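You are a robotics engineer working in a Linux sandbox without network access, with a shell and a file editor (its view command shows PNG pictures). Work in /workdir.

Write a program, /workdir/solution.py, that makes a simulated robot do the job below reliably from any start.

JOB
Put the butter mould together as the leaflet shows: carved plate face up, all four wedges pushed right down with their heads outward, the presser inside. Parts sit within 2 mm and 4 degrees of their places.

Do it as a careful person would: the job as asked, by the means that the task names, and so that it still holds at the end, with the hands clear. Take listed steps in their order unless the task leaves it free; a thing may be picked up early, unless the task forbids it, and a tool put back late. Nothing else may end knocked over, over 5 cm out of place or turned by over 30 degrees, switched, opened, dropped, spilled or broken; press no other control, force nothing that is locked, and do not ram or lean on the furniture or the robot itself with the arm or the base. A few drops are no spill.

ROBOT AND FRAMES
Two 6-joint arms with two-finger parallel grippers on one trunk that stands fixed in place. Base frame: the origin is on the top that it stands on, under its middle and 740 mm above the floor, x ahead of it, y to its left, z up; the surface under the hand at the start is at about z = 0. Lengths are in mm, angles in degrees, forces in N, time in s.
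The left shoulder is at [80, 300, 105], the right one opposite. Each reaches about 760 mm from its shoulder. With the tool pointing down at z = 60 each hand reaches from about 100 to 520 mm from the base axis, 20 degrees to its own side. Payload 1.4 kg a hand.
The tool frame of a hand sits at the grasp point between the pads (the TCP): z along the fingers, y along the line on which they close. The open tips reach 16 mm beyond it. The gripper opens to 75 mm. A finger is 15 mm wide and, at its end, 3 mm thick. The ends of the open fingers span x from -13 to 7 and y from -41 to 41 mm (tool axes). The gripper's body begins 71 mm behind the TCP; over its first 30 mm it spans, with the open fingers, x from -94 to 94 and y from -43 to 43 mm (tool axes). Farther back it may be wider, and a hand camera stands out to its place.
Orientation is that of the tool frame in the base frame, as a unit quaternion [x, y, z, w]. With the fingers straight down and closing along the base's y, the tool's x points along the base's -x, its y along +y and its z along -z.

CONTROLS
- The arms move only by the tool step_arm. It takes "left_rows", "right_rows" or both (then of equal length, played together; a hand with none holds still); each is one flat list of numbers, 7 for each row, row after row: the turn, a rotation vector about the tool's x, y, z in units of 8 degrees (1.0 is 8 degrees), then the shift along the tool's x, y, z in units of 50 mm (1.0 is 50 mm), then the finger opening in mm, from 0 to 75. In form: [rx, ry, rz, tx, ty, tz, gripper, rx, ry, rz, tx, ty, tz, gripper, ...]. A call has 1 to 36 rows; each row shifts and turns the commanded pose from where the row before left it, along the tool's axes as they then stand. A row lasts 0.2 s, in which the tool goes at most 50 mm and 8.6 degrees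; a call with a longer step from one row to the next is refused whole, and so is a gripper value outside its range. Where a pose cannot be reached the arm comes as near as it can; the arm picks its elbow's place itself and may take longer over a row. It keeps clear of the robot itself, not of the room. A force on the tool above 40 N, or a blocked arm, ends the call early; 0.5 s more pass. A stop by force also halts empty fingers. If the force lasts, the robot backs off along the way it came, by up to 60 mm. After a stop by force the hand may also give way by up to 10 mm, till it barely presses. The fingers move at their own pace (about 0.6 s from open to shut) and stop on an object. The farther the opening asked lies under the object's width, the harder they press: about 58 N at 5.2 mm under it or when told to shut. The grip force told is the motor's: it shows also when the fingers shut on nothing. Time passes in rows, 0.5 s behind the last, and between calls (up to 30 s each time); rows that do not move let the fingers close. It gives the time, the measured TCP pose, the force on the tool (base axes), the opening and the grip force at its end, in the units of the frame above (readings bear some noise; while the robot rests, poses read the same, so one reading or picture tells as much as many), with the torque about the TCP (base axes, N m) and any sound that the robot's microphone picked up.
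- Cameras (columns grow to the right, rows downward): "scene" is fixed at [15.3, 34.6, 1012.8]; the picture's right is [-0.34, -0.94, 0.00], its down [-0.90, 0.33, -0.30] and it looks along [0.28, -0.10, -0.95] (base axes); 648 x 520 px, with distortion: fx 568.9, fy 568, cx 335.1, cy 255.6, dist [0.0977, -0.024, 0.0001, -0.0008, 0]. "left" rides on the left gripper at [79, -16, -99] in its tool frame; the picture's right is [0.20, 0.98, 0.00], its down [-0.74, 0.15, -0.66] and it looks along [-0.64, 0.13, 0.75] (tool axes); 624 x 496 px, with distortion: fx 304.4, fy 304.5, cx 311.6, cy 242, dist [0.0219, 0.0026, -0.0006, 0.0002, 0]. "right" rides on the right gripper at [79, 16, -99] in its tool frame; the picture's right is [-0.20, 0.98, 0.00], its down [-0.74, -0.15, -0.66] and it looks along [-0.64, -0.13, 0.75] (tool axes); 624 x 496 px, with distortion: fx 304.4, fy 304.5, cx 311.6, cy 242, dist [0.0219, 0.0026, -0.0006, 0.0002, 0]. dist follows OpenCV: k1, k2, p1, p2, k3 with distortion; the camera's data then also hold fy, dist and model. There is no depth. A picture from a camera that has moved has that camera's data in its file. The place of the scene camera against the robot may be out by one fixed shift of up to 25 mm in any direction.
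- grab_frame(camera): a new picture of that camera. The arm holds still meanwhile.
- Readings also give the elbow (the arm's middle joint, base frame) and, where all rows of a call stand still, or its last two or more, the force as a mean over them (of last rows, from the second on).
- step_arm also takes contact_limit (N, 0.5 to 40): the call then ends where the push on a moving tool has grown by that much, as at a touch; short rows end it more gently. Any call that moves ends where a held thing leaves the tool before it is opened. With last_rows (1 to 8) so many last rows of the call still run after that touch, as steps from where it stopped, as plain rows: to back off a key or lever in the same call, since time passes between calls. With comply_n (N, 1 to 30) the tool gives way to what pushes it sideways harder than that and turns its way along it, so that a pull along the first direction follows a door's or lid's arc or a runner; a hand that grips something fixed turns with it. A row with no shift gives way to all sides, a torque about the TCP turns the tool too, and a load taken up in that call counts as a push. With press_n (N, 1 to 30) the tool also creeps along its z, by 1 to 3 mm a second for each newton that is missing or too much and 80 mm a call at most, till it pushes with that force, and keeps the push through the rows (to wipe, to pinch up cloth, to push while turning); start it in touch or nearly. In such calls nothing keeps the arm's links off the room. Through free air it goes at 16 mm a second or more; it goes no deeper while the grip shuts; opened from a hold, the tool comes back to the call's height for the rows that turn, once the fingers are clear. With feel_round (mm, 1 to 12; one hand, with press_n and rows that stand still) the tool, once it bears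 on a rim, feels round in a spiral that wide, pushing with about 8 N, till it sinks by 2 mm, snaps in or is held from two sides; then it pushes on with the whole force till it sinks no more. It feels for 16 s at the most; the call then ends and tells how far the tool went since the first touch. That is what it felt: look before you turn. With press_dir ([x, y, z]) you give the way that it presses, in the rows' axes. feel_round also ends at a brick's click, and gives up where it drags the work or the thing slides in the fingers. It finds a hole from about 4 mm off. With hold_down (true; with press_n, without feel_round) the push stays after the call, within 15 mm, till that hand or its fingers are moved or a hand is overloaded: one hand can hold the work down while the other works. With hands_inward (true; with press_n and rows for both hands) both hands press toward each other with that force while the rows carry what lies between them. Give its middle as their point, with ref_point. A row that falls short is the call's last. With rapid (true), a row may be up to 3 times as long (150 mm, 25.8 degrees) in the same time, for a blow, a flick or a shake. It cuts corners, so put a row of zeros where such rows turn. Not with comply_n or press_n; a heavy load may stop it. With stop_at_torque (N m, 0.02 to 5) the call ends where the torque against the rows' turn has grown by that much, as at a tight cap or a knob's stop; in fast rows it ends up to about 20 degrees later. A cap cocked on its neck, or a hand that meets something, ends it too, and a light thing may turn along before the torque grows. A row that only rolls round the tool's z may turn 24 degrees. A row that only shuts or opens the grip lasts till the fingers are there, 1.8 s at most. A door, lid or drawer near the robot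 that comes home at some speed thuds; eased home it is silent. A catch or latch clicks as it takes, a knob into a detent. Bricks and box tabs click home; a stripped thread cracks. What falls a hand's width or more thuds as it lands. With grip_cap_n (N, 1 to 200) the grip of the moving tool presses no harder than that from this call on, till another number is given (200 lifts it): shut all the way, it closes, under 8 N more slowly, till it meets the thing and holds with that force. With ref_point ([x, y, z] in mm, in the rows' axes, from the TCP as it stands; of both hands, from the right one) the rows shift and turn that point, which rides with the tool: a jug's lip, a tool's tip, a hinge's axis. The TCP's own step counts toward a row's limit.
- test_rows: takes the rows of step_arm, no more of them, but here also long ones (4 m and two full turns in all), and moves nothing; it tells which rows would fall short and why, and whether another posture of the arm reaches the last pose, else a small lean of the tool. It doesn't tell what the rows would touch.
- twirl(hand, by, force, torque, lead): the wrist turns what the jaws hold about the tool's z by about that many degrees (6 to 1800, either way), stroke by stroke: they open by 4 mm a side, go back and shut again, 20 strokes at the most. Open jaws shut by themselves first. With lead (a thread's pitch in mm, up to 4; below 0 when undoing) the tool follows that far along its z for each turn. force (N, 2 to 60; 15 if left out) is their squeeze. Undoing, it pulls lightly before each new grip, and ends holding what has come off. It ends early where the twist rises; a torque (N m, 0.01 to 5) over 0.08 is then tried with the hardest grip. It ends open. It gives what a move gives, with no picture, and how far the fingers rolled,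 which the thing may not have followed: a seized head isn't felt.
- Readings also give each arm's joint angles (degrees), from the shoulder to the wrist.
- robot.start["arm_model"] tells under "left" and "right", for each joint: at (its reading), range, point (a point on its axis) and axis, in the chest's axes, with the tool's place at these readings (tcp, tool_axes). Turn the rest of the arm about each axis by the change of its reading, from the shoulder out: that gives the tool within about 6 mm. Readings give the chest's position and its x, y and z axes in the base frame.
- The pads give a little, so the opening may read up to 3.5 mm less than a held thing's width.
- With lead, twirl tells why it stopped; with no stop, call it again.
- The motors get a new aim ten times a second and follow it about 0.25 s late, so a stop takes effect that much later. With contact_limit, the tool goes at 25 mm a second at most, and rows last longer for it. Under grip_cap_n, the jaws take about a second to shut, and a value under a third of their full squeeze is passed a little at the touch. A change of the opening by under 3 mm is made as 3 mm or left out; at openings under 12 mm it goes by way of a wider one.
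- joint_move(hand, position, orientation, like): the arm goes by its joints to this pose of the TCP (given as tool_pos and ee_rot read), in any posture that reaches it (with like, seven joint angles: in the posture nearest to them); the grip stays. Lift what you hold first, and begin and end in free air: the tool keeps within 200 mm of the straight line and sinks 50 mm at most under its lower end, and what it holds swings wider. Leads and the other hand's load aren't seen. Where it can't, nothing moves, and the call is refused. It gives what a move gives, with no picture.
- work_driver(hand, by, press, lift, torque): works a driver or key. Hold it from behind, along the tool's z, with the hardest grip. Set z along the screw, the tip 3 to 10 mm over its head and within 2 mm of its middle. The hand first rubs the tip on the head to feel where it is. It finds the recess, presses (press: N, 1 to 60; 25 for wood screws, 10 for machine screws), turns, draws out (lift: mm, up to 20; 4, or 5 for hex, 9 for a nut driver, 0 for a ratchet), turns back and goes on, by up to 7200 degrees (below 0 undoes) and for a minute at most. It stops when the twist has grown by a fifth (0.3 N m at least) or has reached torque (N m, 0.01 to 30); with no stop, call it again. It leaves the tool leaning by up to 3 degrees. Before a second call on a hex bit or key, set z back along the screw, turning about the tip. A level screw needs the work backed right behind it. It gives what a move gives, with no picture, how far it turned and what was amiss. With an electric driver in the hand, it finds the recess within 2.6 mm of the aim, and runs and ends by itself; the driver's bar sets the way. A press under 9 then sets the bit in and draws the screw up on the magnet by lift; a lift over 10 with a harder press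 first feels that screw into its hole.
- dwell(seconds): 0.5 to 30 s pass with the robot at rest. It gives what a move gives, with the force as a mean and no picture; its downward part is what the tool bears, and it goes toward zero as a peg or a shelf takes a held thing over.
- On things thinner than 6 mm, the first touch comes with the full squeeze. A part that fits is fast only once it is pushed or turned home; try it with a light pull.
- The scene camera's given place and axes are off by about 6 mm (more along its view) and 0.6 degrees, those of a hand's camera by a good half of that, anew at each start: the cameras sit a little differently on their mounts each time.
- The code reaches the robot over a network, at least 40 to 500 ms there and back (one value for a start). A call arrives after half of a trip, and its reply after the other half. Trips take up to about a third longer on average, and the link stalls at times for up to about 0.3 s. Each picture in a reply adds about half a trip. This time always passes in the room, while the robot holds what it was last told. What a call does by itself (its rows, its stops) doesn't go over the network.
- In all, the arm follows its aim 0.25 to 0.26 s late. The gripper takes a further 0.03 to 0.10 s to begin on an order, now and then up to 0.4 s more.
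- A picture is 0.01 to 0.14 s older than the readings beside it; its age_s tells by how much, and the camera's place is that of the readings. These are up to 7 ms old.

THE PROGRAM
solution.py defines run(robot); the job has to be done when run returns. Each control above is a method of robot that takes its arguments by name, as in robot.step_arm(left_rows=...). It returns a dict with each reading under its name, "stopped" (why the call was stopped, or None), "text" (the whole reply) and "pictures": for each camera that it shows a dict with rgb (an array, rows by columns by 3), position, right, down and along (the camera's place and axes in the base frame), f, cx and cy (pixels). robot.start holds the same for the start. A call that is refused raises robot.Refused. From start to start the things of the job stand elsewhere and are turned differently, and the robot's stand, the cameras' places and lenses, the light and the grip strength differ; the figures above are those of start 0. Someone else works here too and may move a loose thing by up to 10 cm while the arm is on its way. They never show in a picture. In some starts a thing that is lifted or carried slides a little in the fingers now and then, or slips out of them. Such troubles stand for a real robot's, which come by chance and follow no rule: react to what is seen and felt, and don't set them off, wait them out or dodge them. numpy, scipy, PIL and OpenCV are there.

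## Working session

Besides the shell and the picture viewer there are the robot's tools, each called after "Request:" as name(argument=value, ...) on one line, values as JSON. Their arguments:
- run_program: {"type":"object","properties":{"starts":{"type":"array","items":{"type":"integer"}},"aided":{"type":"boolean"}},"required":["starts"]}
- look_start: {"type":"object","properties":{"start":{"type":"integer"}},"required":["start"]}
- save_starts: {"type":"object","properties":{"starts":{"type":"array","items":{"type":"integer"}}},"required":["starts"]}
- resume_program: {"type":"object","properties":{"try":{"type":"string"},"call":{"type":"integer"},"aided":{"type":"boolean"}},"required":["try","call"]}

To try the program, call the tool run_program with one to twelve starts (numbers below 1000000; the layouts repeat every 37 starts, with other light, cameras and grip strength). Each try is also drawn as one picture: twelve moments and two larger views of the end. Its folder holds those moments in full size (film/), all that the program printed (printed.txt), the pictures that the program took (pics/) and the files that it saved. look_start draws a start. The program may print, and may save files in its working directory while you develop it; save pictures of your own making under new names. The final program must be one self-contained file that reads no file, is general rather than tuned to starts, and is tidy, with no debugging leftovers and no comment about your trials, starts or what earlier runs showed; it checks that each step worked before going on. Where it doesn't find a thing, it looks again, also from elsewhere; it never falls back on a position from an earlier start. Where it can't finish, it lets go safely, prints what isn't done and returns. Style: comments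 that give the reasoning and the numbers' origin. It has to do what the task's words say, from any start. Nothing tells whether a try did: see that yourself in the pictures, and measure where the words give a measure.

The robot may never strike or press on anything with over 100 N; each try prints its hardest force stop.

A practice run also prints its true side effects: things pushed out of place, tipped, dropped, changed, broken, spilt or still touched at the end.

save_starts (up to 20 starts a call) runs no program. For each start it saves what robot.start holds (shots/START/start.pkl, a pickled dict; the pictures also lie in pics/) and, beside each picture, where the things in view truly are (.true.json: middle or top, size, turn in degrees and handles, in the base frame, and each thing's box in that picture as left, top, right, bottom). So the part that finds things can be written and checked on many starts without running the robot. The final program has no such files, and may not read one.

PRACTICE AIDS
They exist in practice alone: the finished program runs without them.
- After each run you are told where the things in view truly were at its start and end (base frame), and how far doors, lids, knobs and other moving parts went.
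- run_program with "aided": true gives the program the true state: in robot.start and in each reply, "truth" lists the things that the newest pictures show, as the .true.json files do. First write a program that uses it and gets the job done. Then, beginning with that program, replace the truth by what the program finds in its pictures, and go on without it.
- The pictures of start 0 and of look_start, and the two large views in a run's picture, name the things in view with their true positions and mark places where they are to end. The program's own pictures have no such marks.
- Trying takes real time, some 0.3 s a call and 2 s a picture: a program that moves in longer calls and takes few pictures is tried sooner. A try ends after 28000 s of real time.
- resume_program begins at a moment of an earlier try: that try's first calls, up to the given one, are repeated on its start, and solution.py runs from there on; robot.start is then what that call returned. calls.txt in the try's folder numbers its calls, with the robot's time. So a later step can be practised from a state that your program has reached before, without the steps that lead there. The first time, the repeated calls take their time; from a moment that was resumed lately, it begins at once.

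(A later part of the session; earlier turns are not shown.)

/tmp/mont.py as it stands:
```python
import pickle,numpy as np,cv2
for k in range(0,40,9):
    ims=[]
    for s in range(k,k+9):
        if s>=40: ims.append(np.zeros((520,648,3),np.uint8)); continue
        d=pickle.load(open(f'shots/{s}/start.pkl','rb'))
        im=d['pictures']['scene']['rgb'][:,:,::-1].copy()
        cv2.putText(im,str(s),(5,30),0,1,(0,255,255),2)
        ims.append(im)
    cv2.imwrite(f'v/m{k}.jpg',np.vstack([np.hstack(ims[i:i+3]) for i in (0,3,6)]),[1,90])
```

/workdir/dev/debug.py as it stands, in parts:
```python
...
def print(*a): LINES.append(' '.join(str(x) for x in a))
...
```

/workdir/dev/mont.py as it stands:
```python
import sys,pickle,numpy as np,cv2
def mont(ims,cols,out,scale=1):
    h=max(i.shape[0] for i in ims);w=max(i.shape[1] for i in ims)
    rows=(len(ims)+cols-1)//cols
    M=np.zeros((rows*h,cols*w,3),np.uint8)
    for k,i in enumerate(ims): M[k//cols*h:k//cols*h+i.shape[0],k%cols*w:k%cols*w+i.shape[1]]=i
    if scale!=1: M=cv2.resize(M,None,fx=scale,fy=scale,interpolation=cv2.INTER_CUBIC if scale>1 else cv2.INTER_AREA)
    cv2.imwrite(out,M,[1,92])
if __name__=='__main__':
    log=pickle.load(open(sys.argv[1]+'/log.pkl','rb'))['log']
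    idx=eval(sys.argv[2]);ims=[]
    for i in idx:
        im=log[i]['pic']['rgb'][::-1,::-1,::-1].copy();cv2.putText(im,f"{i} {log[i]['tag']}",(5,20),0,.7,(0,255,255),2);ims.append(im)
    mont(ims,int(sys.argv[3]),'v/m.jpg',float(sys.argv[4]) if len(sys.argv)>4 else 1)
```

```bash
cd /workdir; ls runs/016_start3 | head -5; grep -v "^   places" runs/016_start3/debug.txt | cut -c1-200 | sed -n 1,200p
```

```text
calls.txt
debug.txt
film
film.png
log.pkl
  look 0 r call 5 (0.0s) 
   carved 0.03
   carved 0.03
   carved 0.03
   carved 0.03
  IDENT 1 r call 5 (2.1s) REJ pre 208/0.88 | pre 214/0.90 | REJ pla 185/0.84 | REJ pla 184/0.84 | REJ wed 63/0.17 wed 58/0.24 wed 59/0.15 wed 51/0.00 blo 161/0.51 | REJ wed 53/0.11 wed 52/0.21 wed 57/
  look 2 r call 7 (0.0s) pre 36/0.78
   carved 0.11
   carved 0.11
  IDENT 3 r call 7 (2.0s) wed 51/0.86 wed 57/0.81 wed 55/0.95 wed 59/0.66 blo 163/0.75 | REJ wed 61/0.21 wed 58/0.36 wed 58/0.38 wed 57/0.49 blo 166/0.74 | REJ pla 193/0.42 | REJ pla 191/0.46
  look 4 l call 10 (0.0s) 
  IDENT 5 l call 10 (3.2s) sid 159/0.93 sid 229/0.90 end 153/0.93 end 162/0.93 rac 384/0.90 | REJ sid 263/0.16 sid 238/0.27 end 126/0.52 end 57/0.77 rac 391/0.89 | REJ sid 230/0.90 sid 252/0.26 end 16
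  look 6 l call 12 (0.3s) sid 256/0.95 sid 139/0.96 end 67/0.88 end 49/0.80 rac 212/0.86 wed 44/0.89 wed 46/0.72 wed 57/0.93 wed 48/0.98 blo 129/0.76
   carved 0.10
   carved 0.10
   carved 0.07
   carved 0.07
  IDENT 7 l call 12 (2.2s) boa 477/0.95 | REJ boa 479/0.95 | REJ boa 407/0.65 | REJ boa 403/0.65 | REJ pla 165/0.31 | REJ pla 168/0.30 | REJ pla 147/0.31 | REJ pla 148/0.31
  look 8 r call 15 (0.2s) boa 472/0.92 rac 2/1.00 pre 163/0.94
   carved 0.23
   carved 0.22
  IDENT 9 r call 15 (0.9s) REJ pla 187/0.79 | pla 188/0.79
PLAN c15 t61 plate left lean 5 width 56 from [239.4  -61.33   0.  ] to board [ 0.  0. 16.] cost 0.9
  look 10 l call 18 (0.1s) pla 138/0.79 pre 216/0.93
  look 11 l call 20 (0.1s) pla 165/0.94 pre 135/0.95
  look 12 l call 22 (0.1s) pla 172/0.95 pre 91/0.84
  grasped gap 54.9 err [ 0.57  0.    0.7   0.   -0.02  0.  ]
  look 13 l call 26 (0.1s) pre 94/0.88 | pla 152/0.96
  lifted c26 t84 err [-0.32  0.06  0.74  0.36  0.08 -0.23]
  look 14 l call 28 (0.5s) boa 412/0.99 sid 255/0.94 sid 166/0.95 end 27/1.00 end 29/0.76 rac 251/0.89 | pla 151/0.98
  sized up c28 t93 137
  look 15 l call 30 (0.4s) boa 140/0.91 sid 143/0.93 sid 191/0.96 end 166/0.93 end 58/0.93 rac 314/0.90 | pla 151/0.97
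  look 16 l call 32 (0.4s) boa 235/0.96 sid 3/0.67 sid 132/0.95 end 51/0.96 rac 128/0.87 | pla 151/1.00
  look 17 l call 34 (0.3s) boa 219/0.98 sid 131/0.95 end 37/0.92 rac 113/0.90 | pla 151/0.98
  look 18 l call 36 (0.2s) boa 196/0.99 sid 131/0.90 end 34/0.79 rac 114/0.92 | pla 151/0.99
  brought c36 t109 [-0.09  0.61 -0.45  0.07 -0.02  0.16] inhand [-0.37  0.18  0.86  0.56 -0.06 -0.18]
    lower_in [-0.09  0.61 11.55  0.07 -0.02  0.16]
    lower_in [-0.4   0.09  6.34  0.16  0.13  0.02]
    lower_in [ 0.32 -0.3   1.94  0.15  0.13 -0.09]
  down c39 t114 [-0.32  0.61  0.02  0.15  0.13 -0.09] [ 0.4 -0.4 -1.5]
  look 19 l call 44 (0.3s) boa 309/0.94 sid 142/0.95 sid 187/0.93 end 168/0.96 end 17/1.00 rac 283/0.90 | pla 127/0.96
    release [-0.57  0.42 -0.26 -0.17 -0.08  0.11]
PLAN c44 t120 side left lean 5 width 15 from [202.02 461.89   8.05] to board [  0.  -36.5  11. ] cost 1.1
  look 20 l call 46 (0.2s) sid 214/0.83 sid 140/0.91 end 190/0.92 end 120/0.97 rac 371/0.92
  look 21 l call 48 (0.2s) sid 219/0.93 sid 121/0.93 end 191/0.92 end 47/0.96 rac 361/0.87
  look 22 l call 50 (0.3s) sid 218/0.90 sid 111/0.98 end 160/0.96 end 4/1.00 rac 270/0.89
  grasped gap 14.6 err [0.57 0.   2.67 0.   0.06 0.  ]
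  look 23 l call 54 (0.2s) sid 147/0.97 end 189/0.93 end 20/0.95 rac 315/0.85 | sid 130/0.91
  lifted c54 t137 err [-0.46  0.03  2.41 -0.49  0.18  0.25]
  sized up c54 t137 334
  look 24 l call 56 (0.3s) boa 209/0.98 pla 124/0.93 sid 222/0.95 end 155/0.94 end 127/0.93 rac 480/0.90 | sid 132/0.97
  look 25 l call 58 (0.3s) boa 225/0.95 pla 145/0.86 sid 215/0.95 end 69/0.91 end 18/1.00 rac 444/0.84 | sid 131/0.94
  look 26 l call 60 (0.3s) boa 216/0.97 pla 146/0.92 sid 178/0.97 end 49/0.92 end 2/1.00 rac 391/0.84 | sid 130/0.96
  brought c60 t152 [-0.26 -0.1   0.54  0.05  0.06 -0.02] inhand [-0.5  -0.09  2.22 -0.43  0.1   0.29]
    lower_in [-0.26 -1.1   9.54  0.05  0.06 -0.02]
    lower_in [-0.02  0.13  3.12 -0.02 -0.17  0.02]
    lower_in [-0.28 -0.08 -0.56  0.01 -0.05 -0.09]
  down c63 t157 [-0.12 -0.02 -0.63 -0.08  0.09 -0.09] [-0.3  0.2  3.3]
  look 27 l call 68 (0.5s) boa 267/0.95 pla 134/0.96 sid 244/0.95 end 47/0.98 rac 420/0.91 | sid 194/0.85 | REJ sid 176/0.83
    release [-0.43 -0.11  0.23 -0.18  0.08  0.22]
PLAN c68 t162 side left lean 5 width 15 from [251.93 472.09   8.01] to board [ 0.  36.5 11. ] cost 1.1
  look 28 l call 70 (0.2s) sid 207/0.83 end 221/0.97 end 175/0.95 rac 646/0.87
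  look 29 l call 72 (0.2s) sid 216/0.88 end 198/0.94 end 187/0.89 rac 623/0.87
  look 30 l call 74 (0.2s) sid 218/0.86 end 158/0.93 end 165/0.95 rac 533/0.88
  grasped gap 14.6 err [ 0.06  0.    1.49  0.   -0.02  0.  ]
  look 31 l call 78 (0.3s) end 198/0.96 end 181/0.95 rac 592/0.89 | sid 128/0.91
  lifted c78 t179 err [-0.56 -0.13  1.55 -0.11 -0.39  0.23]
  sized up c78 t179 380
  look 32 l call 80 (0.6s) boa 110/0.85 pla 86/0.94 sid 200/0.91 end 154/0.88 end 141/0.94 rac 530/0.95 blo 6/1.00 | sid 129/0.86 | REJ sid 130/0.87 | REJ sid 130/0.88
  look 33 l call 82 (0.3s) boa 53/0.98 pla 95/0.98 sid 168/0.98 end 136/0.93 end 24/0.88 rac 361/0.94 | sid 130/0.97
  look 34 l call 84 (0.3s) boa 53/1.00 pla 94/0.98 sid 155/0.99 end 115/0.97 end 8/1.00 rac 317/0.95 | sid 130/0.96
  look 35 l call 86 (0.3s) boa 82/0.99 pla 91/0.98 sid 156/0.98 end 119/0.91 end 11/0.91 rac 316/0.93 | sid 130/0.97
  brought c86 t198 [-0.11 -0.48  0.11 -0.04 -0.13 -0.01] inhand [-0.7  -0.2   1.67 -0.14 -0.54  0.31]
    lower_in [-0.11  0.52  9.11 -0.04 -0.13 -0.01]
    lower_in [-0.42  0.49  4.34 -0.03  0.16  0.09]
    lower_in [ 0.37  0.56  0.03  0.08  0.14 -0.03]
  down c89 t202 [-0.16  0.12 -0.06 -0.03  0.16  0.09] [0.4 0.  1.7]
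  look 36 l call 94 (0.5s) boa 139/0.95 pla 124/0.97 sid 184/0.98 end 162/0.94 end 15/0.93 rac 456/0.96 | sid 199/0.87 | REJ sid 176/0.86
    release [-0.3  -0.09 -0.06 -0.23  0.12  0.29]
PLAN c94 t208 end left lean 5 width 14 from [353.05 493.15   7.99] to board [77.  0. 16.] cost 1.2
  look 37 l call 96 (0.2s) end 164/0.92 end 170/0.91 rac 795/0.92
  look 38 l call 98 (0.1s) end 170/0.93 end 201/0.88 rac 733/0.91
  look 39 l call 100 (0.2s) end 149/0.95 end 208/0.90 rac 618/0.91
  grasped gap 13.4 err [-0.56  0.    0.23  0.   -0.06  0.  ]
  look 40 l call 104 (0.3s) end 173/0.91 rac 684/0.92 | end 133/0.89 | REJ end 133/0.88 | REJ end 134/0.87
  lifted c104 t225 err [-1.22 -0.05  0.02 -0.23 -0.37  0.11]
  sized up c104 t225 786
  look 41 l call 106 (0.7s) boa 257/0.96 pla 114/0.87 sid 216/0.80 sid 214/0.93 blo 26/0.88 | end 133/0.85 | REJ end 133/0.86 | REJ end 133/0.86
  look 42 l call 108 (0.6s) boa 218/1.00 pla 95/0.86 sid 153/0.90 sid 186/0.93 | REJ end 133/0.77 | end 132/0.87 | REJ end 135/0.87
  look 43 l call 110 (0.5s) boa 210/1.00 pla 92/0.90 sid 153/0.92 sid 171/0.92 | end 136/0.85 | REJ end 135/0.87 | REJ end 135/0.87
  look 44 l call 112 (0.4s) boa 200/0.99 pla 92/0.92 sid 148/0.92 sid 174/0.91 | end 135/0.91
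  brought c112 t246 [-0.05 -0.64  0.6  -0.04 -0.19  0.03] inhand [-1.31 -0.19  3.2   0.09  0.31  0.15]
    slide_on [44.95 -0.64  2.6  -0.04 -0.19  0.03]
  look 45 l call 114 (0.5s) boa 210/1.00 pla 95/0.88 sid 131/0.84 sid 159/0.86 | end 135/0.87 | REJ end 136/0.89 | REJ end 134/0.87
    slide_on [37.21 -1.6   3.21 -1.03 -2.22  0.5 ]
  look 46 l call 116 (0.6s) boa 226/0.97 pla 94/0.81 sid 129/0.69 sid 162/0.81 | end 135/0.89 | REJ end 134/0.90 | REJ end 138/0.89
    slide_on [31.76 -1.61  4.02 -0.4  -0.61  0.3 ]
  look 47 l call 118 (1.0s) REJ boa 237/0.73 pla 70/0.73 sid 142/0.53 sid 161/0.63 | REJ  | boa 238/0.73 pla 70/0.73 sid 143/0.55 sid 161/0.63 | REJ boa 239/0.72 pla 70/0.73 sid 144/0.52 sid 160/0.66 
    slide_on [16.41 -1.95  4.39 -0.54 -3.05  0.71]
  look 48 l call 120 (1.2s) REJ boa 238/0.72 pla 49/0.78 sid 150/0.45 sid 170/0.65 | REJ  | boa 238/0.72 pla 49/0.78 sid 151/0.42 sid 170/0.65 | REJ boa 238/0.73 pla 49/0.78 sid 150/0.43 sid 170/0.65 
    slide_on [ 5.73 -2.09  4.94 -0.21 -0.68  0.54]
  look 49 l call 122 (1.0s) REJ boa 234/0.70 pla 48/0.71 sid 152/0.49 sid 173/0.58 | REJ  | boa 234/0.70 pla 48/0.69 sid 152/0.49 sid 172/0.58 | REJ boa 234/0.70 pla 48/0.73 sid 153/0.50 sid 172/0.58 
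    slide_on [ 3.66 -2.2   6.28  0.17 -1.31  0.63]
  look 50 l call 124 (0.9s) REJ boa 233/0.70 pla 48/0.77 sid 147/0.52 sid 176/0.53 | REJ  | boa 233/0.70 pla 48/0.77 sid 147/0.51 sid 176/0.54 | REJ boa 233/0.72 pla 48/0.77 sid 147/0.51 sid 176/0.54 
    slide_on [ 2.07 -2.06  6.58  0.24 -1.7   0.81]
SETBACK c124 t270 the end does not slide on
PLAN c128 t280 end left lean 6 width 13.4 from [192.87 133.25 113.94] to board [77.  0. 16.] cost 0.4
  sized up c128 t280 787
  look 51 l call 130 (1.3s) REJ boa 237/0.71 pla 113/0.50 sid 209/0.60 sid 205/0.09 blo 32/0.81 | REJ blo 24/0.33 | REJ  | REJ boa 234/0.72 pla 113/0.50 sid 213/0.60 sid 209/0.10 | boa 222/1.00 pla 11
  look 52 l call 132 (1.1s) REJ boa 226/0.96 pla 95/0.93 sid 153/0.88 sid 209/0.15 | REJ  | boa 226/0.96 pla 95/0.93 sid 153/0.88 sid 209/0.16 | REJ boa 226/0.96 pla 96/0.94 sid 153/0.88 sid 209/0.15 
  look 53 l call 134 (0.7s) REJ boa 217/0.98 pla 94/0.90 sid 152/0.94 sid 194/0.10 | REJ  | boa 217/0.98 pla 94/0.90 sid 152/0.94 sid 194/0.11 | REJ boa 218/0.98 pla 93/0.91 sid 151/0.93 sid 194/0.10 
  look 54 l call 136 (0.9s) REJ boa 217/0.97 pla 90/0.93 sid 151/0.89 sid 193/0.09 | REJ  | boa 217/0.97 pla 90/0.93 sid 151/0.89 sid 193/0.09 | REJ boa 218/0.97 pla 90/0.92 sid 151/0.89 sid 192/0.08 
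  look 55 l call 138 (0.8s) REJ boa 216/0.97 pla 90/0.88 sid 151/0.89 sid 192/0.10 | REJ  | boa 216/0.97 pla 90/0.88 sid 151/0.89 sid 192/0.10 | REJ boa 216/0.97 pla 90/0.88 sid 151/0.88 sid 192/0.11 
  brought c138 t301 [ 1.66  1.64  3.66  0.67 -0.18 -0.18] inhand [ 0.16  0.12  0.15 -0.04  0.55  0.25]
    slide_on [46.66  1.64  5.66  0.67 -0.18 -0.18]
  look 56 l call 140 (0.7s) REJ boa 195/0.97 pla 87/0.86 sid 129/0.97 sid 159/0.10 | REJ  | boa 195/0.97 pla 87/0.86 sid 129/0.97 sid 160/0.10 | REJ boa 195/0.97 pla 87/0.86 sid 129/0.97 sid 157/0.10 
    slide_on [41.31  1.94  5.83  0.93 -3.45 -0.8 ]
  look 57 l call 142 (0.8s) REJ boa 201/0.96 pla 87/0.90 sid 132/0.86 sid 178/0.13 | REJ  | boa 201/0.97 pla 87/0.91 sid 132/0.86 sid 178/0.15 | REJ boa 201/0.97 pla 87/0.91 sid 132/0.87 sid 178/0.14 
    slide_on [38.27  2.37  4.92  1.37 -0.6  -0.4 ]
SETBACK c142 t310 the end does not slide on
PLAN c146 t318 end left lean 6 width 13.4 from [190.69 120.24 106.64] to board [77.  0. 16.] cost 0.5
  sized up c146 t318 790
  look 58 l call 148 (1.1s) REJ boa 255/1.00 pla 113/0.85 sid 211/0.82 sid 206/0.14 blo 10/0.80 | REJ blo 12/0.75 | boa 255/1.00 pla 113/0.85 sid 211/0.82 sid 206/0.14 | REJ boa 255/1.00 pla 112/0.86 
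  look 59 l call 150 (0.9s) REJ boa 225/0.95 pla 89/0.90 sid 155/0.94 sid 202/0.12 | REJ  | boa 225/0.95 pla 89/0.90 sid 155/0.94 sid 202/0.12 | REJ boa 212/0.94 pla 89/0.60 sid 153/0.88 sid 190/0.17 
  look 60 l call 152 (0.9s) REJ boa 209/0.98 pla 86/0.90 sid 156/0.93 sid 190/0.07 | REJ  | boa 209/0.98 pla 86/0.90 sid 156/0.93 sid 190/0.07 | REJ boa 207/0.98 pla 86/0.88 sid 155/0.92 sid 190/0.07 
  look 61 l call 154 (0.7s) REJ boa 208/0.98 pla 86/0.88 sid 155/0.91 sid 187/0.13 | REJ  | boa 208/0.98 pla 86/0.88 sid 155/0.91 sid 187/0.13 | REJ boa 208/0.98 pla 85/0.88 sid 155/0.90 sid 187/0.13 
  look 62 l call 156 (0.7s) REJ boa 216/0.97 pla 86/0.88 sid 155/0.90 sid 190/0.12 | REJ  | boa 216/0.97 pla 86/0.88 sid 155/0.90 sid 190/0.12 | REJ boa 215/0.98 pla 87/0.87 sid 155/0.90 sid 190/0.12 
  brought c156 t338 [ 2.62  1.1   3.3   0.69 -0.47 -0.12] inhand [-0.06  0.02  0.01  0.    0.07 -0.05]
    slide_on [47.62  1.1   5.3   0.69 -0.47 -0.12]
  look 63 l call 158 (1.1s) REJ boa 188/0.97 pla 86/0.90 sid 131/0.91 sid 166/0.14 | REJ  | boa 188/0.97 pla 86/0.90 sid 131/0.91 sid 165/0.15 | REJ boa 188/0.97 pla 86/0.88 sid 132/0.90 sid 166/0.15 
    slide_on [40.92  3.73  5.09  1.47 -2.73 -0.38]
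  look 64 l call 160 (0.8s) REJ boa 193/0.96 pla 86/0.87 sid 132/0.92 sid 175/0.10 | REJ  | boa 193/0.96 pla 86/0.88 sid 132/0.92 sid 175/0.09 | REJ boa 193/0.96 pla 86/0.87 sid 132/0.92 sid 175/0.09 
    slide_on [39.99  4.08  4.99  1.33 -1.85  0.39]
SETBACK c160 t347 the end does not slide on
PLAN c164 t355 end left lean 6 width 13.4 from [195.05 121.65 108.07] to board [77.  0. 16.] cost 0.5
  sized up c164 t355 782
  look 65 l call 166 (0.8s) REJ boa 261/1.00 pla 108/0.89 sid 221/0.78 sid 197/0.08 blo 11/0.91 | REJ blo 10/1.00 | boa 261/1.00 pla 108/0.89 sid 221/0.78 sid 196/0.08 | REJ boa 260/1.00 pla 109/0.88 
  look 66 l call 168 (1.3s) REJ boa 233/0.92 pla 84/0.92 sid 152/0.89 sid 203/0.10 | REJ  | boa 233/0.92 pla 84/0.93 sid 152/0.89 sid 203/0.10 | REJ boa 233/0.92 pla 83/0.89 sid 152/0.89 sid 202/0.10 
  look 67 l call 170 (0.7s) REJ boa 200/0.96 pla 84/0.90 sid 148/0.91 sid 188/0.11 | REJ  | boa 200/0.96 pla 84/0.90 sid 148/0.91 sid 188/0.11 | REJ boa 200/0.96 pla 84/0.90 sid 148/0.90 sid 188/0.11 
  look 68 l call 172 (1.0s) REJ boa 201/0.96 pla 84/0.90 sid 148/0.90 sid 188/0.07 | REJ  | boa 201/0.96 pla 84/0.90 sid 148/0.90 sid 188/0.07 | REJ boa 201/0.96 pla 84/0.90 sid 148/0.91 sid 188/0.07 
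  look 69 l call 174 (1.1s) REJ boa 200/0.96 pla 85/0.87 sid 148/0.88 sid 188/0.10 | REJ  | boa 200/0.96 pla 85/0.87 sid 148/0.88 sid 188/0.10 | REJ boa 200/0.95 pla 85/0.85 sid 148/0.90 sid 188/0.11 
  brought c174 t376 [ 0.23  0.27  3.49  0.4  -0.06 -0.07] inhand [-0.03  0.02  0.01 -0.02  0.03 -0.05]
    slide_on [45.23  0.27  5.49  0.4  -0.06 -0.07]
  look 70 l call 176 (1.2s) REJ boa 188/0.96 pla 82/0.90 sid 131/0.93 sid 159/0.09 | REJ  | boa 188/0.97 pla 82/0.90 sid 131/0.94 sid 158/0.09 | REJ boa 189/0.96 pla 82/0.89 sid 131/0.93 sid 159/0.09 
    slide_on [40.44  3.25  5.15  1.74 -3.16 -1.15]
  look 71 l call 178 (0.8s) REJ boa 194/0.91 pla 82/0.91 sid 132/0.94 sid 171/0.15 | REJ  | boa 194/0.91 pla 82/0.91 sid 132/0.94 sid 171/0.15 | REJ boa 194/0.92 pla 82/0.91 sid 133/0.93 sid 171/0.13 
    slide_on [38.78  3.15  5.19  2.14 -1.75 -0.15]
SETBACK c178 t385 the end does not slide on
PLAN c182 t393 end left lean 6 width 13.4 from [194.74 119.17 107.95] to board [77.  0. 16.] cost 0.5
  sized up c182 t393 761
  look 72 l call 184 (1.0s) REJ boa 253/1.00 pla 107/0.88 sid 220/0.85 sid 205/0.12 blo 13/0.85 | REJ blo 12/0.75 | boa 253/1.00 pla 107/0.87 sid 220/0.85 sid 205/0.12 | REJ boa 254/1.00 pla 107/0.87 
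  look 73 l call 186 (0.9s) REJ boa 224/0.94 pla 86/0.98 sid 156/0.92 sid 204/0.09 | REJ  | boa 224/0.94 pla 86/0.98 sid 156/0.92 sid 204/0.09 | REJ boa 223/0.95 pla 86/0.98 sid 155/0.92 sid 204/0.10 
  look 74 l call 188 (0.8s) REJ boa 212/0.97 pla 83/0.93 sid 157/0.94 sid 189/0.12 | REJ  | boa 212/0.97 pla 83/0.93 sid 157/0.94 sid 190/0.12 | REJ boa 213/0.96 pla 83/0.93 sid 157/0.94 sid 188/0.12 
  look 75 l call 190 (1.3s) REJ boa 190/0.97 pla 83/0.92 sid 155/0.90 sid 185/0.09 | REJ  | boa 190/0.97 pla 83/0.92 sid 155/0.90 sid 185/0.09 | REJ boa 190/0.97 pla 83/0.89 sid 155/0.89 sid 185/0.08 
  look 76 l call 192 (0.8s) REJ boa 209/0.97 pla 84/0.92 sid 154/0.89 sid 190/0.13 | REJ  | boa 209/0.97 pla 84/0.92 sid 154/0.89 sid 190/0.13 | REJ boa 211/0.97 pla 83/0.90 sid 154/0.90 sid 190/0.12 
  brought c192 t414 [ 2.1   1.91  3.15  0.82 -0.45 -0.05] inhand [ 0.03  0.   -0.04  0.   -0.03 -0.  ]
    slide_on [47.1   1.91  5.15  0.82 -0.45 -0.05]
  look 77 l call 194 (0.8s) REJ boa 186/0.86 pla 80/0.57 sid 132/0.82 sid 143/0.17 | REJ  | boa 186/0.87 pla 80/0.57 sid 131/0.80 sid 142/0.17 | REJ boa 186/0.86 pla 80/0.57 sid 132/0.82 sid 143/0.17 
    slide_on [40.32  4.05  3.51  1.61 -4.37 -0.73]
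   FORGET board
  look 78 l call 196 (0.9s) REJ boa 199/0.93 pla 80/0.42 sid 128/0.45 sid 170/0.33 | REJ  | REJ boa 199/0.93 pla 80/0.41 sid 128/0.45 sid 171/0.32 | REJ boa 199/0.93 pla 80/0.45 sid 129/0.44 sid 171/0
SETBACK c196 t423 the board is not where it was
   FORGET rack
  look 79 l call 203 (0.8s) REJ end 89/0.60 rac 636/0.42 wed 47/0.91 wed 51/0.78 wed 30/0.87 wed 4/1.00 blo 120/0.71 | wed 47/0.89 wed 52/0.81 wed 31/0.87 wed 4/1.00 blo 119/0.73 | REJ end 90/0.59 rac
  IDENT 80 l call 203 (1.9s) REJ end 104/0.22 rac 393/0.31 | REJ end 102/0.12 rac 347/0.27 | REJ end 49/0.43 rac 568/0.23
  look 81 l call 205 (0.2s) REJ end 142/0.16 | REJ end 139/0.28 | REJ end 149/0.39
  look 82 r call 208 (0.2s) REJ end 193/0.44 | REJ end 194/0.44 | REJ end 192/0.45
  IDENT 83 r call 208 (2.6s) REJ end 156/0.19 rac 603/0.39 | end 97/0.77 rac 601/0.92 | REJ boa 250/0.28 pla 58/0.31 sid 150/0.07 sid 193/0.12 | REJ end 116/0.22 rac 531/0.17 | REJ boa 270/0.24 pla 60
  look 84 l call 211 (0.4s) end 160/0.89 rac 315/0.88 | REJ end 137/0.66 | REJ end 136/0.73 | end 139/0.75
  look 85 r call 214 (0.2s) end 146/0.86 rac 460/0.94 pre 32/1.00 | REJ 
  IDENT 86 r call 214 (1.7s) REJ boa 223/0.79 pla 91/0.35 sid 196/0.14 sid 196/0.86 | REJ boa 199/0.82 pla 84/0.69 sid 207/0.84 sid 181/0.10 | REJ boa 192/0.38 pla 87/0.44 sid 221/0.26 sid 211/0.13 | 
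  look 87 r call 216 (0.0s) pre 200/0.91
  look 88 l call 219 (0.2s) wed 51/0.90 wed 62/0.76 wed 71/0.99 wed 86/0.97 blo 159/0.89 | end 143/0.93
  look 89 r call 222 (0.2s) end 144/0.88 rac 459/0.94 | REJ 
  IDENT 90 r call 222 (1.6s) REJ boa 223/0.65 pla 86/0.62 sid 177/0.23 sid 187/0.89 | REJ boa 199/0.66 pla 81/0.83 sid 190/0.88 sid 181/0.22 | REJ boa 213/0.26 pla 91/0.34 sid 222/0.32 sid 204/0.20 | 
   FORGET rack
  look 91 l call 225 (0.4s) REJ end 89/0.79 rac 507/0.47 | REJ end 89/0.79 rac 507/0.47 | REJ end 87/0.78 rac 509/0.47 | end 138/0.93
  look 92 r call 228 (0.3s) REJ  | end 149/0.71 | REJ end 150/0.70 | REJ end 151/0.70
  IDENT 93 r call 228 (3.4s) REJ end 93/0.17 rac 573/0.24 | REJ end 165/0.28 rac 501/0.20 | REJ boa 222/0.03 pla 125/0.34 sid 187/0.17 sid 185/0.22 | REJ boa 219/0.05 pla 120/0.16 sid 185/0.25 sid 163
  look 94 r call 230 (0.0s) pre 68/0.99
  look 95 l call 233 (0.3s) REJ  | end 142/0.88 | REJ end 140/0.90 | REJ end 139/0.90
  look 96 r call 236 (0.1s) wed 43/0.95 wed 43/0.67 wed 38/0.74 wed 39/0.69 blo 171/0.97 pre 121/0.76
  look 97 l call 239 (0.5s) wed 12/0.92 wed 56/0.88 wed 33/1.00 wed 20/0.65 blo 112/0.73 pre 138/0.93 | end 139/0.88 | REJ end 139/0.89 | REJ end 140/0.89
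  look 98 r call 242 (0.2s) end 132/0.89 rac 508/0.92 | end 41/0.90
  IDENT 99 r call 242 (1.2s) REJ boa 166/0.14 pla 89/0.20 sid 187/0.21 sid 204/0.19 | REJ boa 155/0.21 pla 82/0.17 sid 193/0.23 sid 181/0.24
   FORGET rack
  look 100 l call 245 (0.4s) REJ end 73/0.03 rac 373/0.45 | REJ end 73/0.03 rac 373/0.45 | REJ end 72/0.03 rac 366/0.44 | end 140/0.89 | REJ end 139/0.88 | REJ end 139/0.88
  look 101 l call 247 (0.3s) end 139/0.79 | REJ end 138/0.79 | REJ end 138/0.80
  IDENT 102 l call 247 (3.4s) end 140/0.94 rac 413/0.90 | REJ end 108/0.19 rac 546/0.49 | REJ end 133/0.13 rac 574/0.18 | REJ end 157/0.26 rac 401/0.31 | REJ boa 39/0.05 pla 70/0.33 sid 223/0.15 sid 1
   STOPPED 248 stopped in row 17 (left hand): the held thing left the tool; the commanded pose is now the measured one
   SOUND 248 heard thud
Not done: stopped in row 17 (left hand): the held thing left the tool; the commanded pose is now the measured one
  Traceback (most recent call last):
  File "solution.py", line 1857, in run
    try: _run(Spy(robot))
         ~~~~^^^^^^^^^^^^
  File "solution.py", line 1729, in run
    bench.park(hand)
    ~~~~~~~~~~^^^^^^
  File "solution.py", line 1238, in park
```

```bash
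cd /workdir; cat dev/lk.py; python3 dev/lk.py 016:3 "[44,45,46,47,48,50]" 3 0.62
```

```text
import sys,cv2,glob
sys.path.insert(0,'/workdir/dev')
from mont import mont
d=glob.glob('/workdir/runs/%03d_start%s'%(int(sys.argv[1].split(':')[0]),(sys.argv[1]+':*').split(':')[1]))[0];ims=[]
for i in eval(sys.argv[2]):
    im=cv2.imread(d+'/look%03d.jpg'%i);cv2.putText(im,str(i),(8,40),0,1.4,(0,255,255),3);ims.append(im)
cols=int(sys.argv[3]) if len(sys.argv)>3 else 2
mont(ims,cols,'/workdir/v/m.jpg',float(sys.argv[4]) if len(sys.argv)>4 else min(1,1900/1248/cols))
```

View /workdir/v/m.jpg

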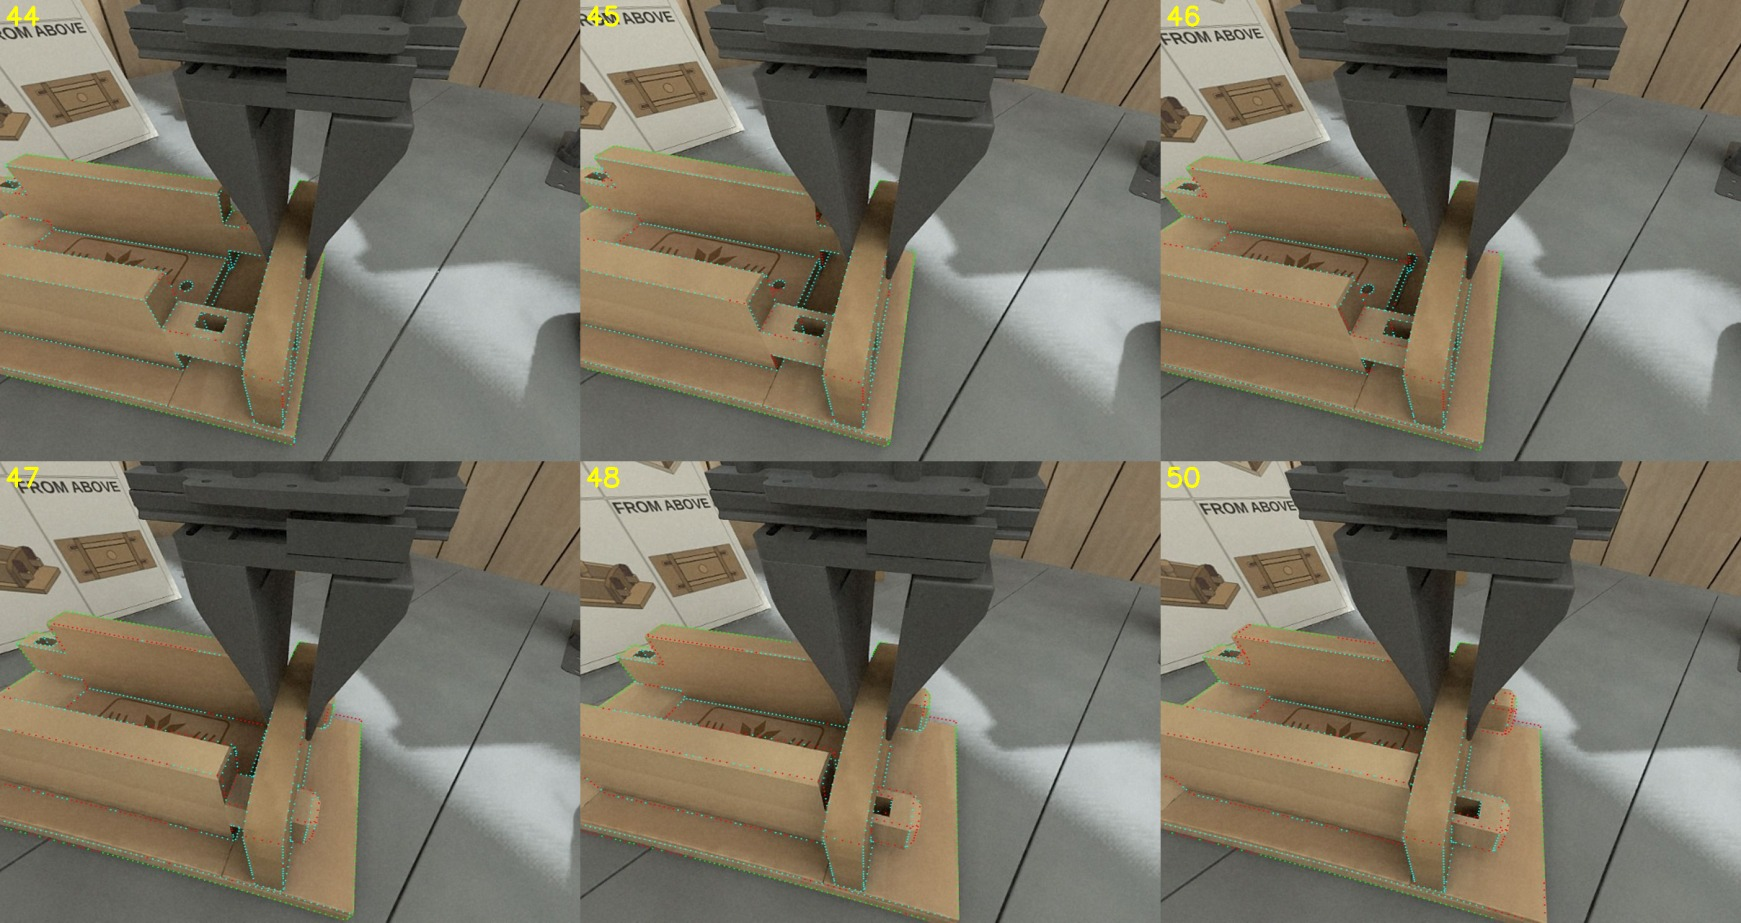

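```bash
cd /workdir; cat dev/bias.py; cat > dev/tr.py <<'E'
import sys,pickle,glob,numpy as np
np.set_printoptions(suppress=True,precision=1,linewidth=200)
d=glob.glob('/workdir/runs/%03d_start%s'%(int(sys.argv[1].split(':')[0]),(sys.argv[1]+':*').split(':')[1]))[0]
L=pickle.load(open(d+'/log.pkl','rb'))
names=sys.argv[3].split(',')
for i in eval(sys.argv[2]):
    l=L[i]; print('look',i,'call',l['call'])
    for t in l['truth'] or []:
        if any(n in t['name'] for n in names): print('    T',t['name'][-10:],np.array(t['centre']),'yaw %.1f'%t['yaw'],np.array(t['foot_top_z']),{k:v for k,v in t.items() if k in('tilt','lean','up')})
    for k,P,h in l['things']:
        if any(n in k for n in names): print('    E',k,P[:3,3],'yaw %.1f'%np.degrees(np.arctan2(P[1,0],P[0,0])),'held' if h else '')
E
python3 dev/tr.py 016:3 "[40,44,45,46,47,50,51]" end,side,board; python3 - <<'E'
import pickle
L=pickle.load(open('/workdir/runs/016_start3/log.pkl','rb'))
print(L[50]['truth'][:3])
E
```

```text
import sys; sys.path.insert(0,'/workdir/dev')
from sim import *
NAMES={'mould board':'board','carved plate':'plate','mould side':'side','arched mould end':'end','wedge':'wedge','butter presser':'presser','wedge block':'block','drying rack':'rack'}
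def true_of(truth,kind,near):
    c=[t for t in truth if NAMES.get(t['name'])==kind]
    if not c: return None
    c=min(c,key=lambda c:norm(c['centre']-near)); return c if norm(c['centre']-near)<40 else None
def rel_error(L,k,T,ref='board'):
    """error of the part's middle in the reference's frame, and the ray there"""
    B=[T for kk,T,h in L['things'] if kk==ref]
    if not B or not L['truth']: return None
    B=B[0]; m=apply(T,SHAPES[k].middle); b=apply(B,SHAPES[ref].middle)
    tm,tb=true_of(L['truth'],k,m),true_of(L['truth'],ref,b)
    if tm is None or tb is None: return None
    yaw=tb['yaw']+180*round((yaw_of(B)-tb['yaw'])/180)
    e=(m-b)@B[:3,:3]-(np.array(tm['centre'])-tb['centre'])@rz(yaw)[:3,:3]
    return e, unit(m-L['camera'][:3,3])@B[:3,:3]
def carries(log):
    out=[];last=None
    for i,L in enumerate(log):
        held=[(k,T) for k,T,h in L['things'] if h]
        if held:
            if last!=held[0][0]: out.append([])
            out[-1].append((L,)+held[0])
        last=held[0][0] if held else None
    return out
if __name__=='__main__':
  for d in sorted(glob.glob('/workdir/runs/'+sys.argv[1])):
    pr(d)
    for c in carries(pickle.load(open(d+'/log.pkl','rb'))):
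        k=c[0][1]; depth=[norm(apply(inv(L['camera'])@T,SHAPES[k].middle)) for L,k,T in c]
        rows=[(L,rel_error(L,k,T)) for L,k,T in c[1:5] if T[2,3]<105 and norm(T[:2,3]-[B for kk,B,h in L['things'] if kk=='board'][0][:2,3])<140] if all(any(kk=='board' for kk,_,_ in L['things']) for L,_,_ in c) else []
        rows=[(L,r) for L,r in rows if r]
        if rows:
            e=np.mean([r[0] for L,r in rows],0); ray=rows[-1][1][1]
            pr('%-7s n%3d e %s along %5.1f'%(k,rows[-1][0]['n'],e.round(1),e@ray),'ray',ray.round(1),'depth drift',(np.array(depth[1:5])-depth[0]).round(1))
look 40 call 104
    T ould board [302. 185.  12.] yaw 29.0 [ 0. 24.] {'tilt': 0}
    T mould side [285. 217.  46.] yaw -151.0 [11. 81.] {'tilt': 0}
    T  mould end [306. 482.  46.] yaw 11.0 [ 8. 84.] {'tilt': 0}
    T mould side [320. 153.  46.] yaw -151.0 [11. 81.] {'tilt': 0}
    T  mould end [357. 493.  60.] yaw 11.0 [21. 98.] {'tilt': 1}
    E board [300.3 184.6   0. ] yaw -150.9 
    E side [282.7 217.3  11. ] yaw 29.2 
    E side [318.  152.7  11. ] yaw 29.1 
    E end [301.8 482.9   8.3] yaw 101.8 
    E end [352.  493.6  22.1] yaw 101.7 held
look 44 call 112
    T ould board [302. 185.  12.] yaw 29.0 [ 0. 24.] {'tilt': 0}
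    T mould side [285. 217.  46.] yaw -151.0 [11. 81.] {'tilt': 0}
    T  mould end [306. 482.  46.] yaw 11.0 [ 8. 84.] {'tilt': 0}
    T mould side [320. 153.  46.] yaw -151.0 [11. 81.] {'tilt': 0}
    T  mould end [195. 127.  55.] yaw -151.0 [16. 94.] {'tilt': 1}
    E board [300.4 184.8   0. ] yaw -150.9 
    E side [282.9 217.1  11.1] yaw 29.4 
    E side [318.5 152.3  11. ] yaw 29.4 
    E end [301.9 483.1   8.3] yaw 101.8 
    E end [193.5 126.1  18.6] yaw -60.9 held
look 45 call 114
    T ould board [302. 185.  12.] yaw 29.0 [ 0. 24.] {'tilt': 0}
    T mould side [285. 218.  46.] yaw -151.0 [11. 81.] {'tilt': 1}
    T  mould end [306. 482.  46.] yaw 11.0 [ 8. 84.] {'tilt': 0}
    T mould side [320. 154.  46.] yaw -151.0 [11. 82.] {'tilt': 1}
    T  mould end [203. 132.  55.] yaw -151.0 [16. 94.] {'tilt': 3}
    E board [300.6 186.5   0. ] yaw -151.0 
    E side [283.2 218.8  11.1] yaw 29.4 
    E side [318.7 154.   11. ] yaw 29.4 
    E end [301.8 483.1   8.3] yaw 101.8 
    E end [199.9 132.5  19.2] yaw -60.5 held
look 46 call 116
    T ould board [302. 185.  12.] yaw 29.0 [ 0. 24.] {'tilt': 0}
    T mould side [284. 219.  46.] yaw -151.0 [11. 82.] {'tilt': 2}
    T  mould end [306. 482.  46.] yaw 11.0 [ 8. 84.] {'tilt': 0}
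    T mould side [320. 155.  47.] yaw -151.0 [10. 84.] {'tilt': 2}
    T  mould end [206. 135.  56.] yaw -151.0 [16. 97.] {'tilt': 2}
    E board [300.5 187.6   0. ] yaw -150.9 
    E side [283.  220.   11.1] yaw 29.4 
    E side [318.7 155.2  11. ] yaw 29.5 
    E end [301.8 483.1   8.3] yaw 101.8 
    E end [204.7 136.2  20. ] yaw -60.6 held
look 47 call 118
    T ould board [302. 185.  12.] yaw 29.0 [ 0. 24.] {'tilt': 0}
    T mould side [284. 220.  47.] yaw -151.0 [11. 83.] {'tilt': 5}
    T  mould end [306. 482.  46.] yaw 11.0 [ 8. 84.] {'tilt': 0}
    T mould side [320. 156.  48.] yaw -151.0 [10. 86.] {'tilt': 5}
    T  mould end [221. 145.  57.] yaw -150.0 [16. 98.] {'tilt': 5}
    E board [300.6 189.8   0. ] yaw -150.7 
    E side [283.  222.2  11.1] yaw 29.6 
    E side [319.  157.4  10.9] yaw 29.7 
    E end [301.7 483.1   8.3] yaw 101.8 
    E end [218.2 145.8  20.4] yaw -60.0 held
look 50 call 124
    T ould board [303. 185.  12.] yaw 29.0 [ 0. 24.] {'tilt': 0}
    T mould side [284. 221.  47.] yaw -151.0 [11. 83.] {'tilt': 6}
    T  mould end [306. 482.  46.] yaw 11.0 [ 8. 84.] {'tilt': 0}
    T mould side [320. 157.  49.] yaw -152.0 [ 9. 89.] {'tilt': 6}
    T  mould end [232. 152.  58.] yaw -150.0 [ 16. 100.] {'tilt': 4}
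    E board [300.1 190.9   0. ] yaw -150.7 
    E side [282.6 223.3  11.1] yaw 29.6 
    E side [318.7 158.5  10.9] yaw 29.7 
    E end [301.7 483.1   8.3] yaw 101.8 
    E end [230.1 154.   22.6] yaw -59.9 held
look 51 call 130
    T ould board [292. 181.  12.] yaw 29.0 [ 0. 24.] {'tilt': 0}
    T mould side [274. 213.  46.] yaw -150.0 [11. 81.] {'tilt': 0}
    T  mould end [306. 482.  46.] yaw 11.0 [ 8. 84.] {'tilt': 0}
    T mould side [286. 141. 137.] yaw -151.0 [ 91. 184.] {'tilt': 6}
    T  mould end [189. 130. 153.] yaw -151.0 [113. 193.] {'tilt': 2}
    E board [292.2 180.2   0. ] yaw -150.2 
    E side [274.4 212.4  11.1] yaw 30.1 
    E side [311.1 148.   10.9] yaw 30.3 
    E end [301.7 483.2   8.3] yaw 101.8 
    E end [191.3 126.5 118.2] yaw -61.0 held
[{'name': 'mould board', 'centre': [303.0, 185.0, 12.0], 'size': [270.0, 124.0, 24.0], 'yaw': 29.0, 'tilt': 0, 'foot_top_z': [0.0, 24.0]}, {'name': 'carved plate', 'centre': [303.0, 186.0, 22.0], 'size': [138.0, 56.0, 11.0], 'yaw': -152.0, 'tilt': 0, 'foot_top_z': [16.0, 27.0]}, {'name': 'mould side', 'centre': [284.0, 221.0, 47.0], 'size': [220.0, 15.0, 70.0], 'yaw': -151.0, 'tilt': 6, 'foot_top_z': [11.0, 83.0]}]
```

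```bash
cd /workdir; grep -v "^   places" runs/016_start4/debug.txt | cut -c1-170 | sed -n '/PLAN/,$p' | head -24; python3 dev/tr.py 016:4 "range(11,16)" plate 2>/dev/null; sed -n 20,32p runs/016_start4/calls.txt | cut -c1-200; python3 dev/tr.py 016:3 "[41,42,43]" end | grep -v "48[0-9]"
```

```text
PLAN c21 t73 plate right lean 0 width 56 from [ 357.83 -330.67    0.  ] to board [ 0.  0. 16.] cost 0.8
  look 13 r call 23 (0.4s) boa 165/0.93 pla 134/0.95 wed 36/0.94 wed 28/0.68 wed 71/0.97 wed 82/0.89 blo 165/0.98
  look 14 r call 25 (0.3s) pla 155/0.88 wed 2/1.00 wed 97/0.95 wed 74/0.81 blo 125/1.00
  look 15 r call 27 (0.4s) pla 170/0.94 wed 68/0.96 wed 24/1.00 blo 68/0.99
  grasped gap 55.0 err [0.53 0.   1.49 0.   0.23 0.  ]
  look 16 r call 31 (0.5s) wed 72/0.97 wed 31/0.97 blo 77/0.97 | REJ pla 146/0.27 | REJ pla 148/0.38 | REJ pla 145/0.54
SETBACK c31 t94 the plate is not where it was
   STOPPED 32 stopped in row 1 (right hand): the held thing left the tool; the commanded pose is now the measured one
Not done: stopped in row 1 (right hand): the held thing left the tool; the commanded pose is now the measured one
  Traceback (most recent call last):
  File "solution.py", line 1857, in run
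    try: _run(Spy(robot))
         ~~~~^^^^^^^^^^^^
  File "solution.py", line 1729, in run
    bench.park(hand)
    ~~~~~~~~~~^^^^^^
  File "solution.py", line 1238, in park
    self.cross(hand, q)
    ~~~~~~~~~~^^^^^^^^^
  File "solution.py", line 1233, in cross
    hand.follow(np.vstack([up, *legs]), settle=settle)
    ~~~~~~~~~~~^^^^^^^^^^^^^^^^^^^^^^^^^^^^^^^^^^^^^^^
  File "solution.py", line 1843, in follow
    _follow(self, path, speed, shaking, settle)
look 11 call 21
    T rved plate [ 362. -331.    6.] yaw -110.0 [ 0. 11.] {'tilt': 0}
    E plate [ 357.9 -330.7    0. ] yaw 69.8 
look 12 call 21
    T rved plate [ 362. -331.    6.] yaw -110.0 [ 0. 11.] {'tilt': 0}
    E plate [ 357.8 -330.7    0. ] yaw 70.1 
look 13 call 23
    T rved plate [ 362. -331.    6.] yaw -110.0 [ 0. 11.] {'tilt': 0}
    E plate [ 358.1 -332.     0. ] yaw 69.9 
look 14 call 25
    T rved plate [ 362. -331.    6.] yaw -110.0 [ 0. 11.] {'tilt': 0}
    E plate [ 358.  -332.1    0. ] yaw 69.9 
look 15 call 27
    T rved plate [ 362. -331.    6.] yaw -110.0 [ 0. 11.] {'tilt': 0}
    E plate [ 357.9 -332.     0. ] yaw 69.9 
20 73.4 s step_arm
21 73.7 s grab_frame
22 81.6 s step_arm
23 82.0 s grab_frame
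24 84.6 s step_arm
25 84.9 s grab_frame
26 88.5 s step_arm
27 88.8 s grab_frame
28 90.8 s step_arm
29 92.6 s step_arm
30 94.2 s step_arm
31 94.6 s grab_frame
32 96.0 s step_arm
look 41 call 106
    T  mould end [191. 123. 157.] yaw -151.0 [119. 195.] {'tilt': 1}
    E end [190.4 122.2 120.7] yaw -61.1 held
look 42 call 108
    T  mould end [193. 125.  58.] yaw -151.0 [20. 96.] {'tilt': 0}
    E end [190.7 124.7  22. ] yaw -60.7 held
look 43 call 110
    T  mould end [194. 126.  55.] yaw -151.0 [16. 94.] {'tilt': 1}
    E end [191.7 124.6  18.8] yaw -60.9 held
```

```bash
cd /workdir; python3 dev/tr.py 016:4 "[16]" plate; python3 dev/lk.py 016:4 "[15,16]" 2 0.7; python3 - <<'E'
import pickle,numpy as np
np.set_printoptions(suppress=True,precision=1,linewidth=200)
L=pickle.load(open('/workdir/runs/016_start4/log.pkl','rb'))
print(L[16]['gap'],L[15]['gap'])
E
ls runs/016_start4; cat runs/016_start4/printed.txt | tail -20
```

```text
look 16 call 31
    T rved plate [ 357. -330.    6.] yaw -110.0 [ 0. 11.] {'tilt': 0}
    E plate [ 356.5 -332.8   10.5] yaw 69.8 held
56.0 74.8
calls.txt
debug.txt
film
film.png
log.pkl
look000.jpg
look001.jpg
look002.jpg
look003.jpg
look004.jpg
look005.jpg
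look006.jpg
look007.jpg
look008.jpg
look009.jpg
look010.jpg
look011.jpg
look012.jpg
look013.jpg
look014.jpg
look015.jpg
look016.jpg
moves.pkl
pics
printed.txt
solution.py
SETBACK c31 t94 the plate is not where it was / Not done: stopped in row 1 (right hand): the held thing left / CRASH Setback('the plate has left the fingers') / END c33 t101 real 129
```

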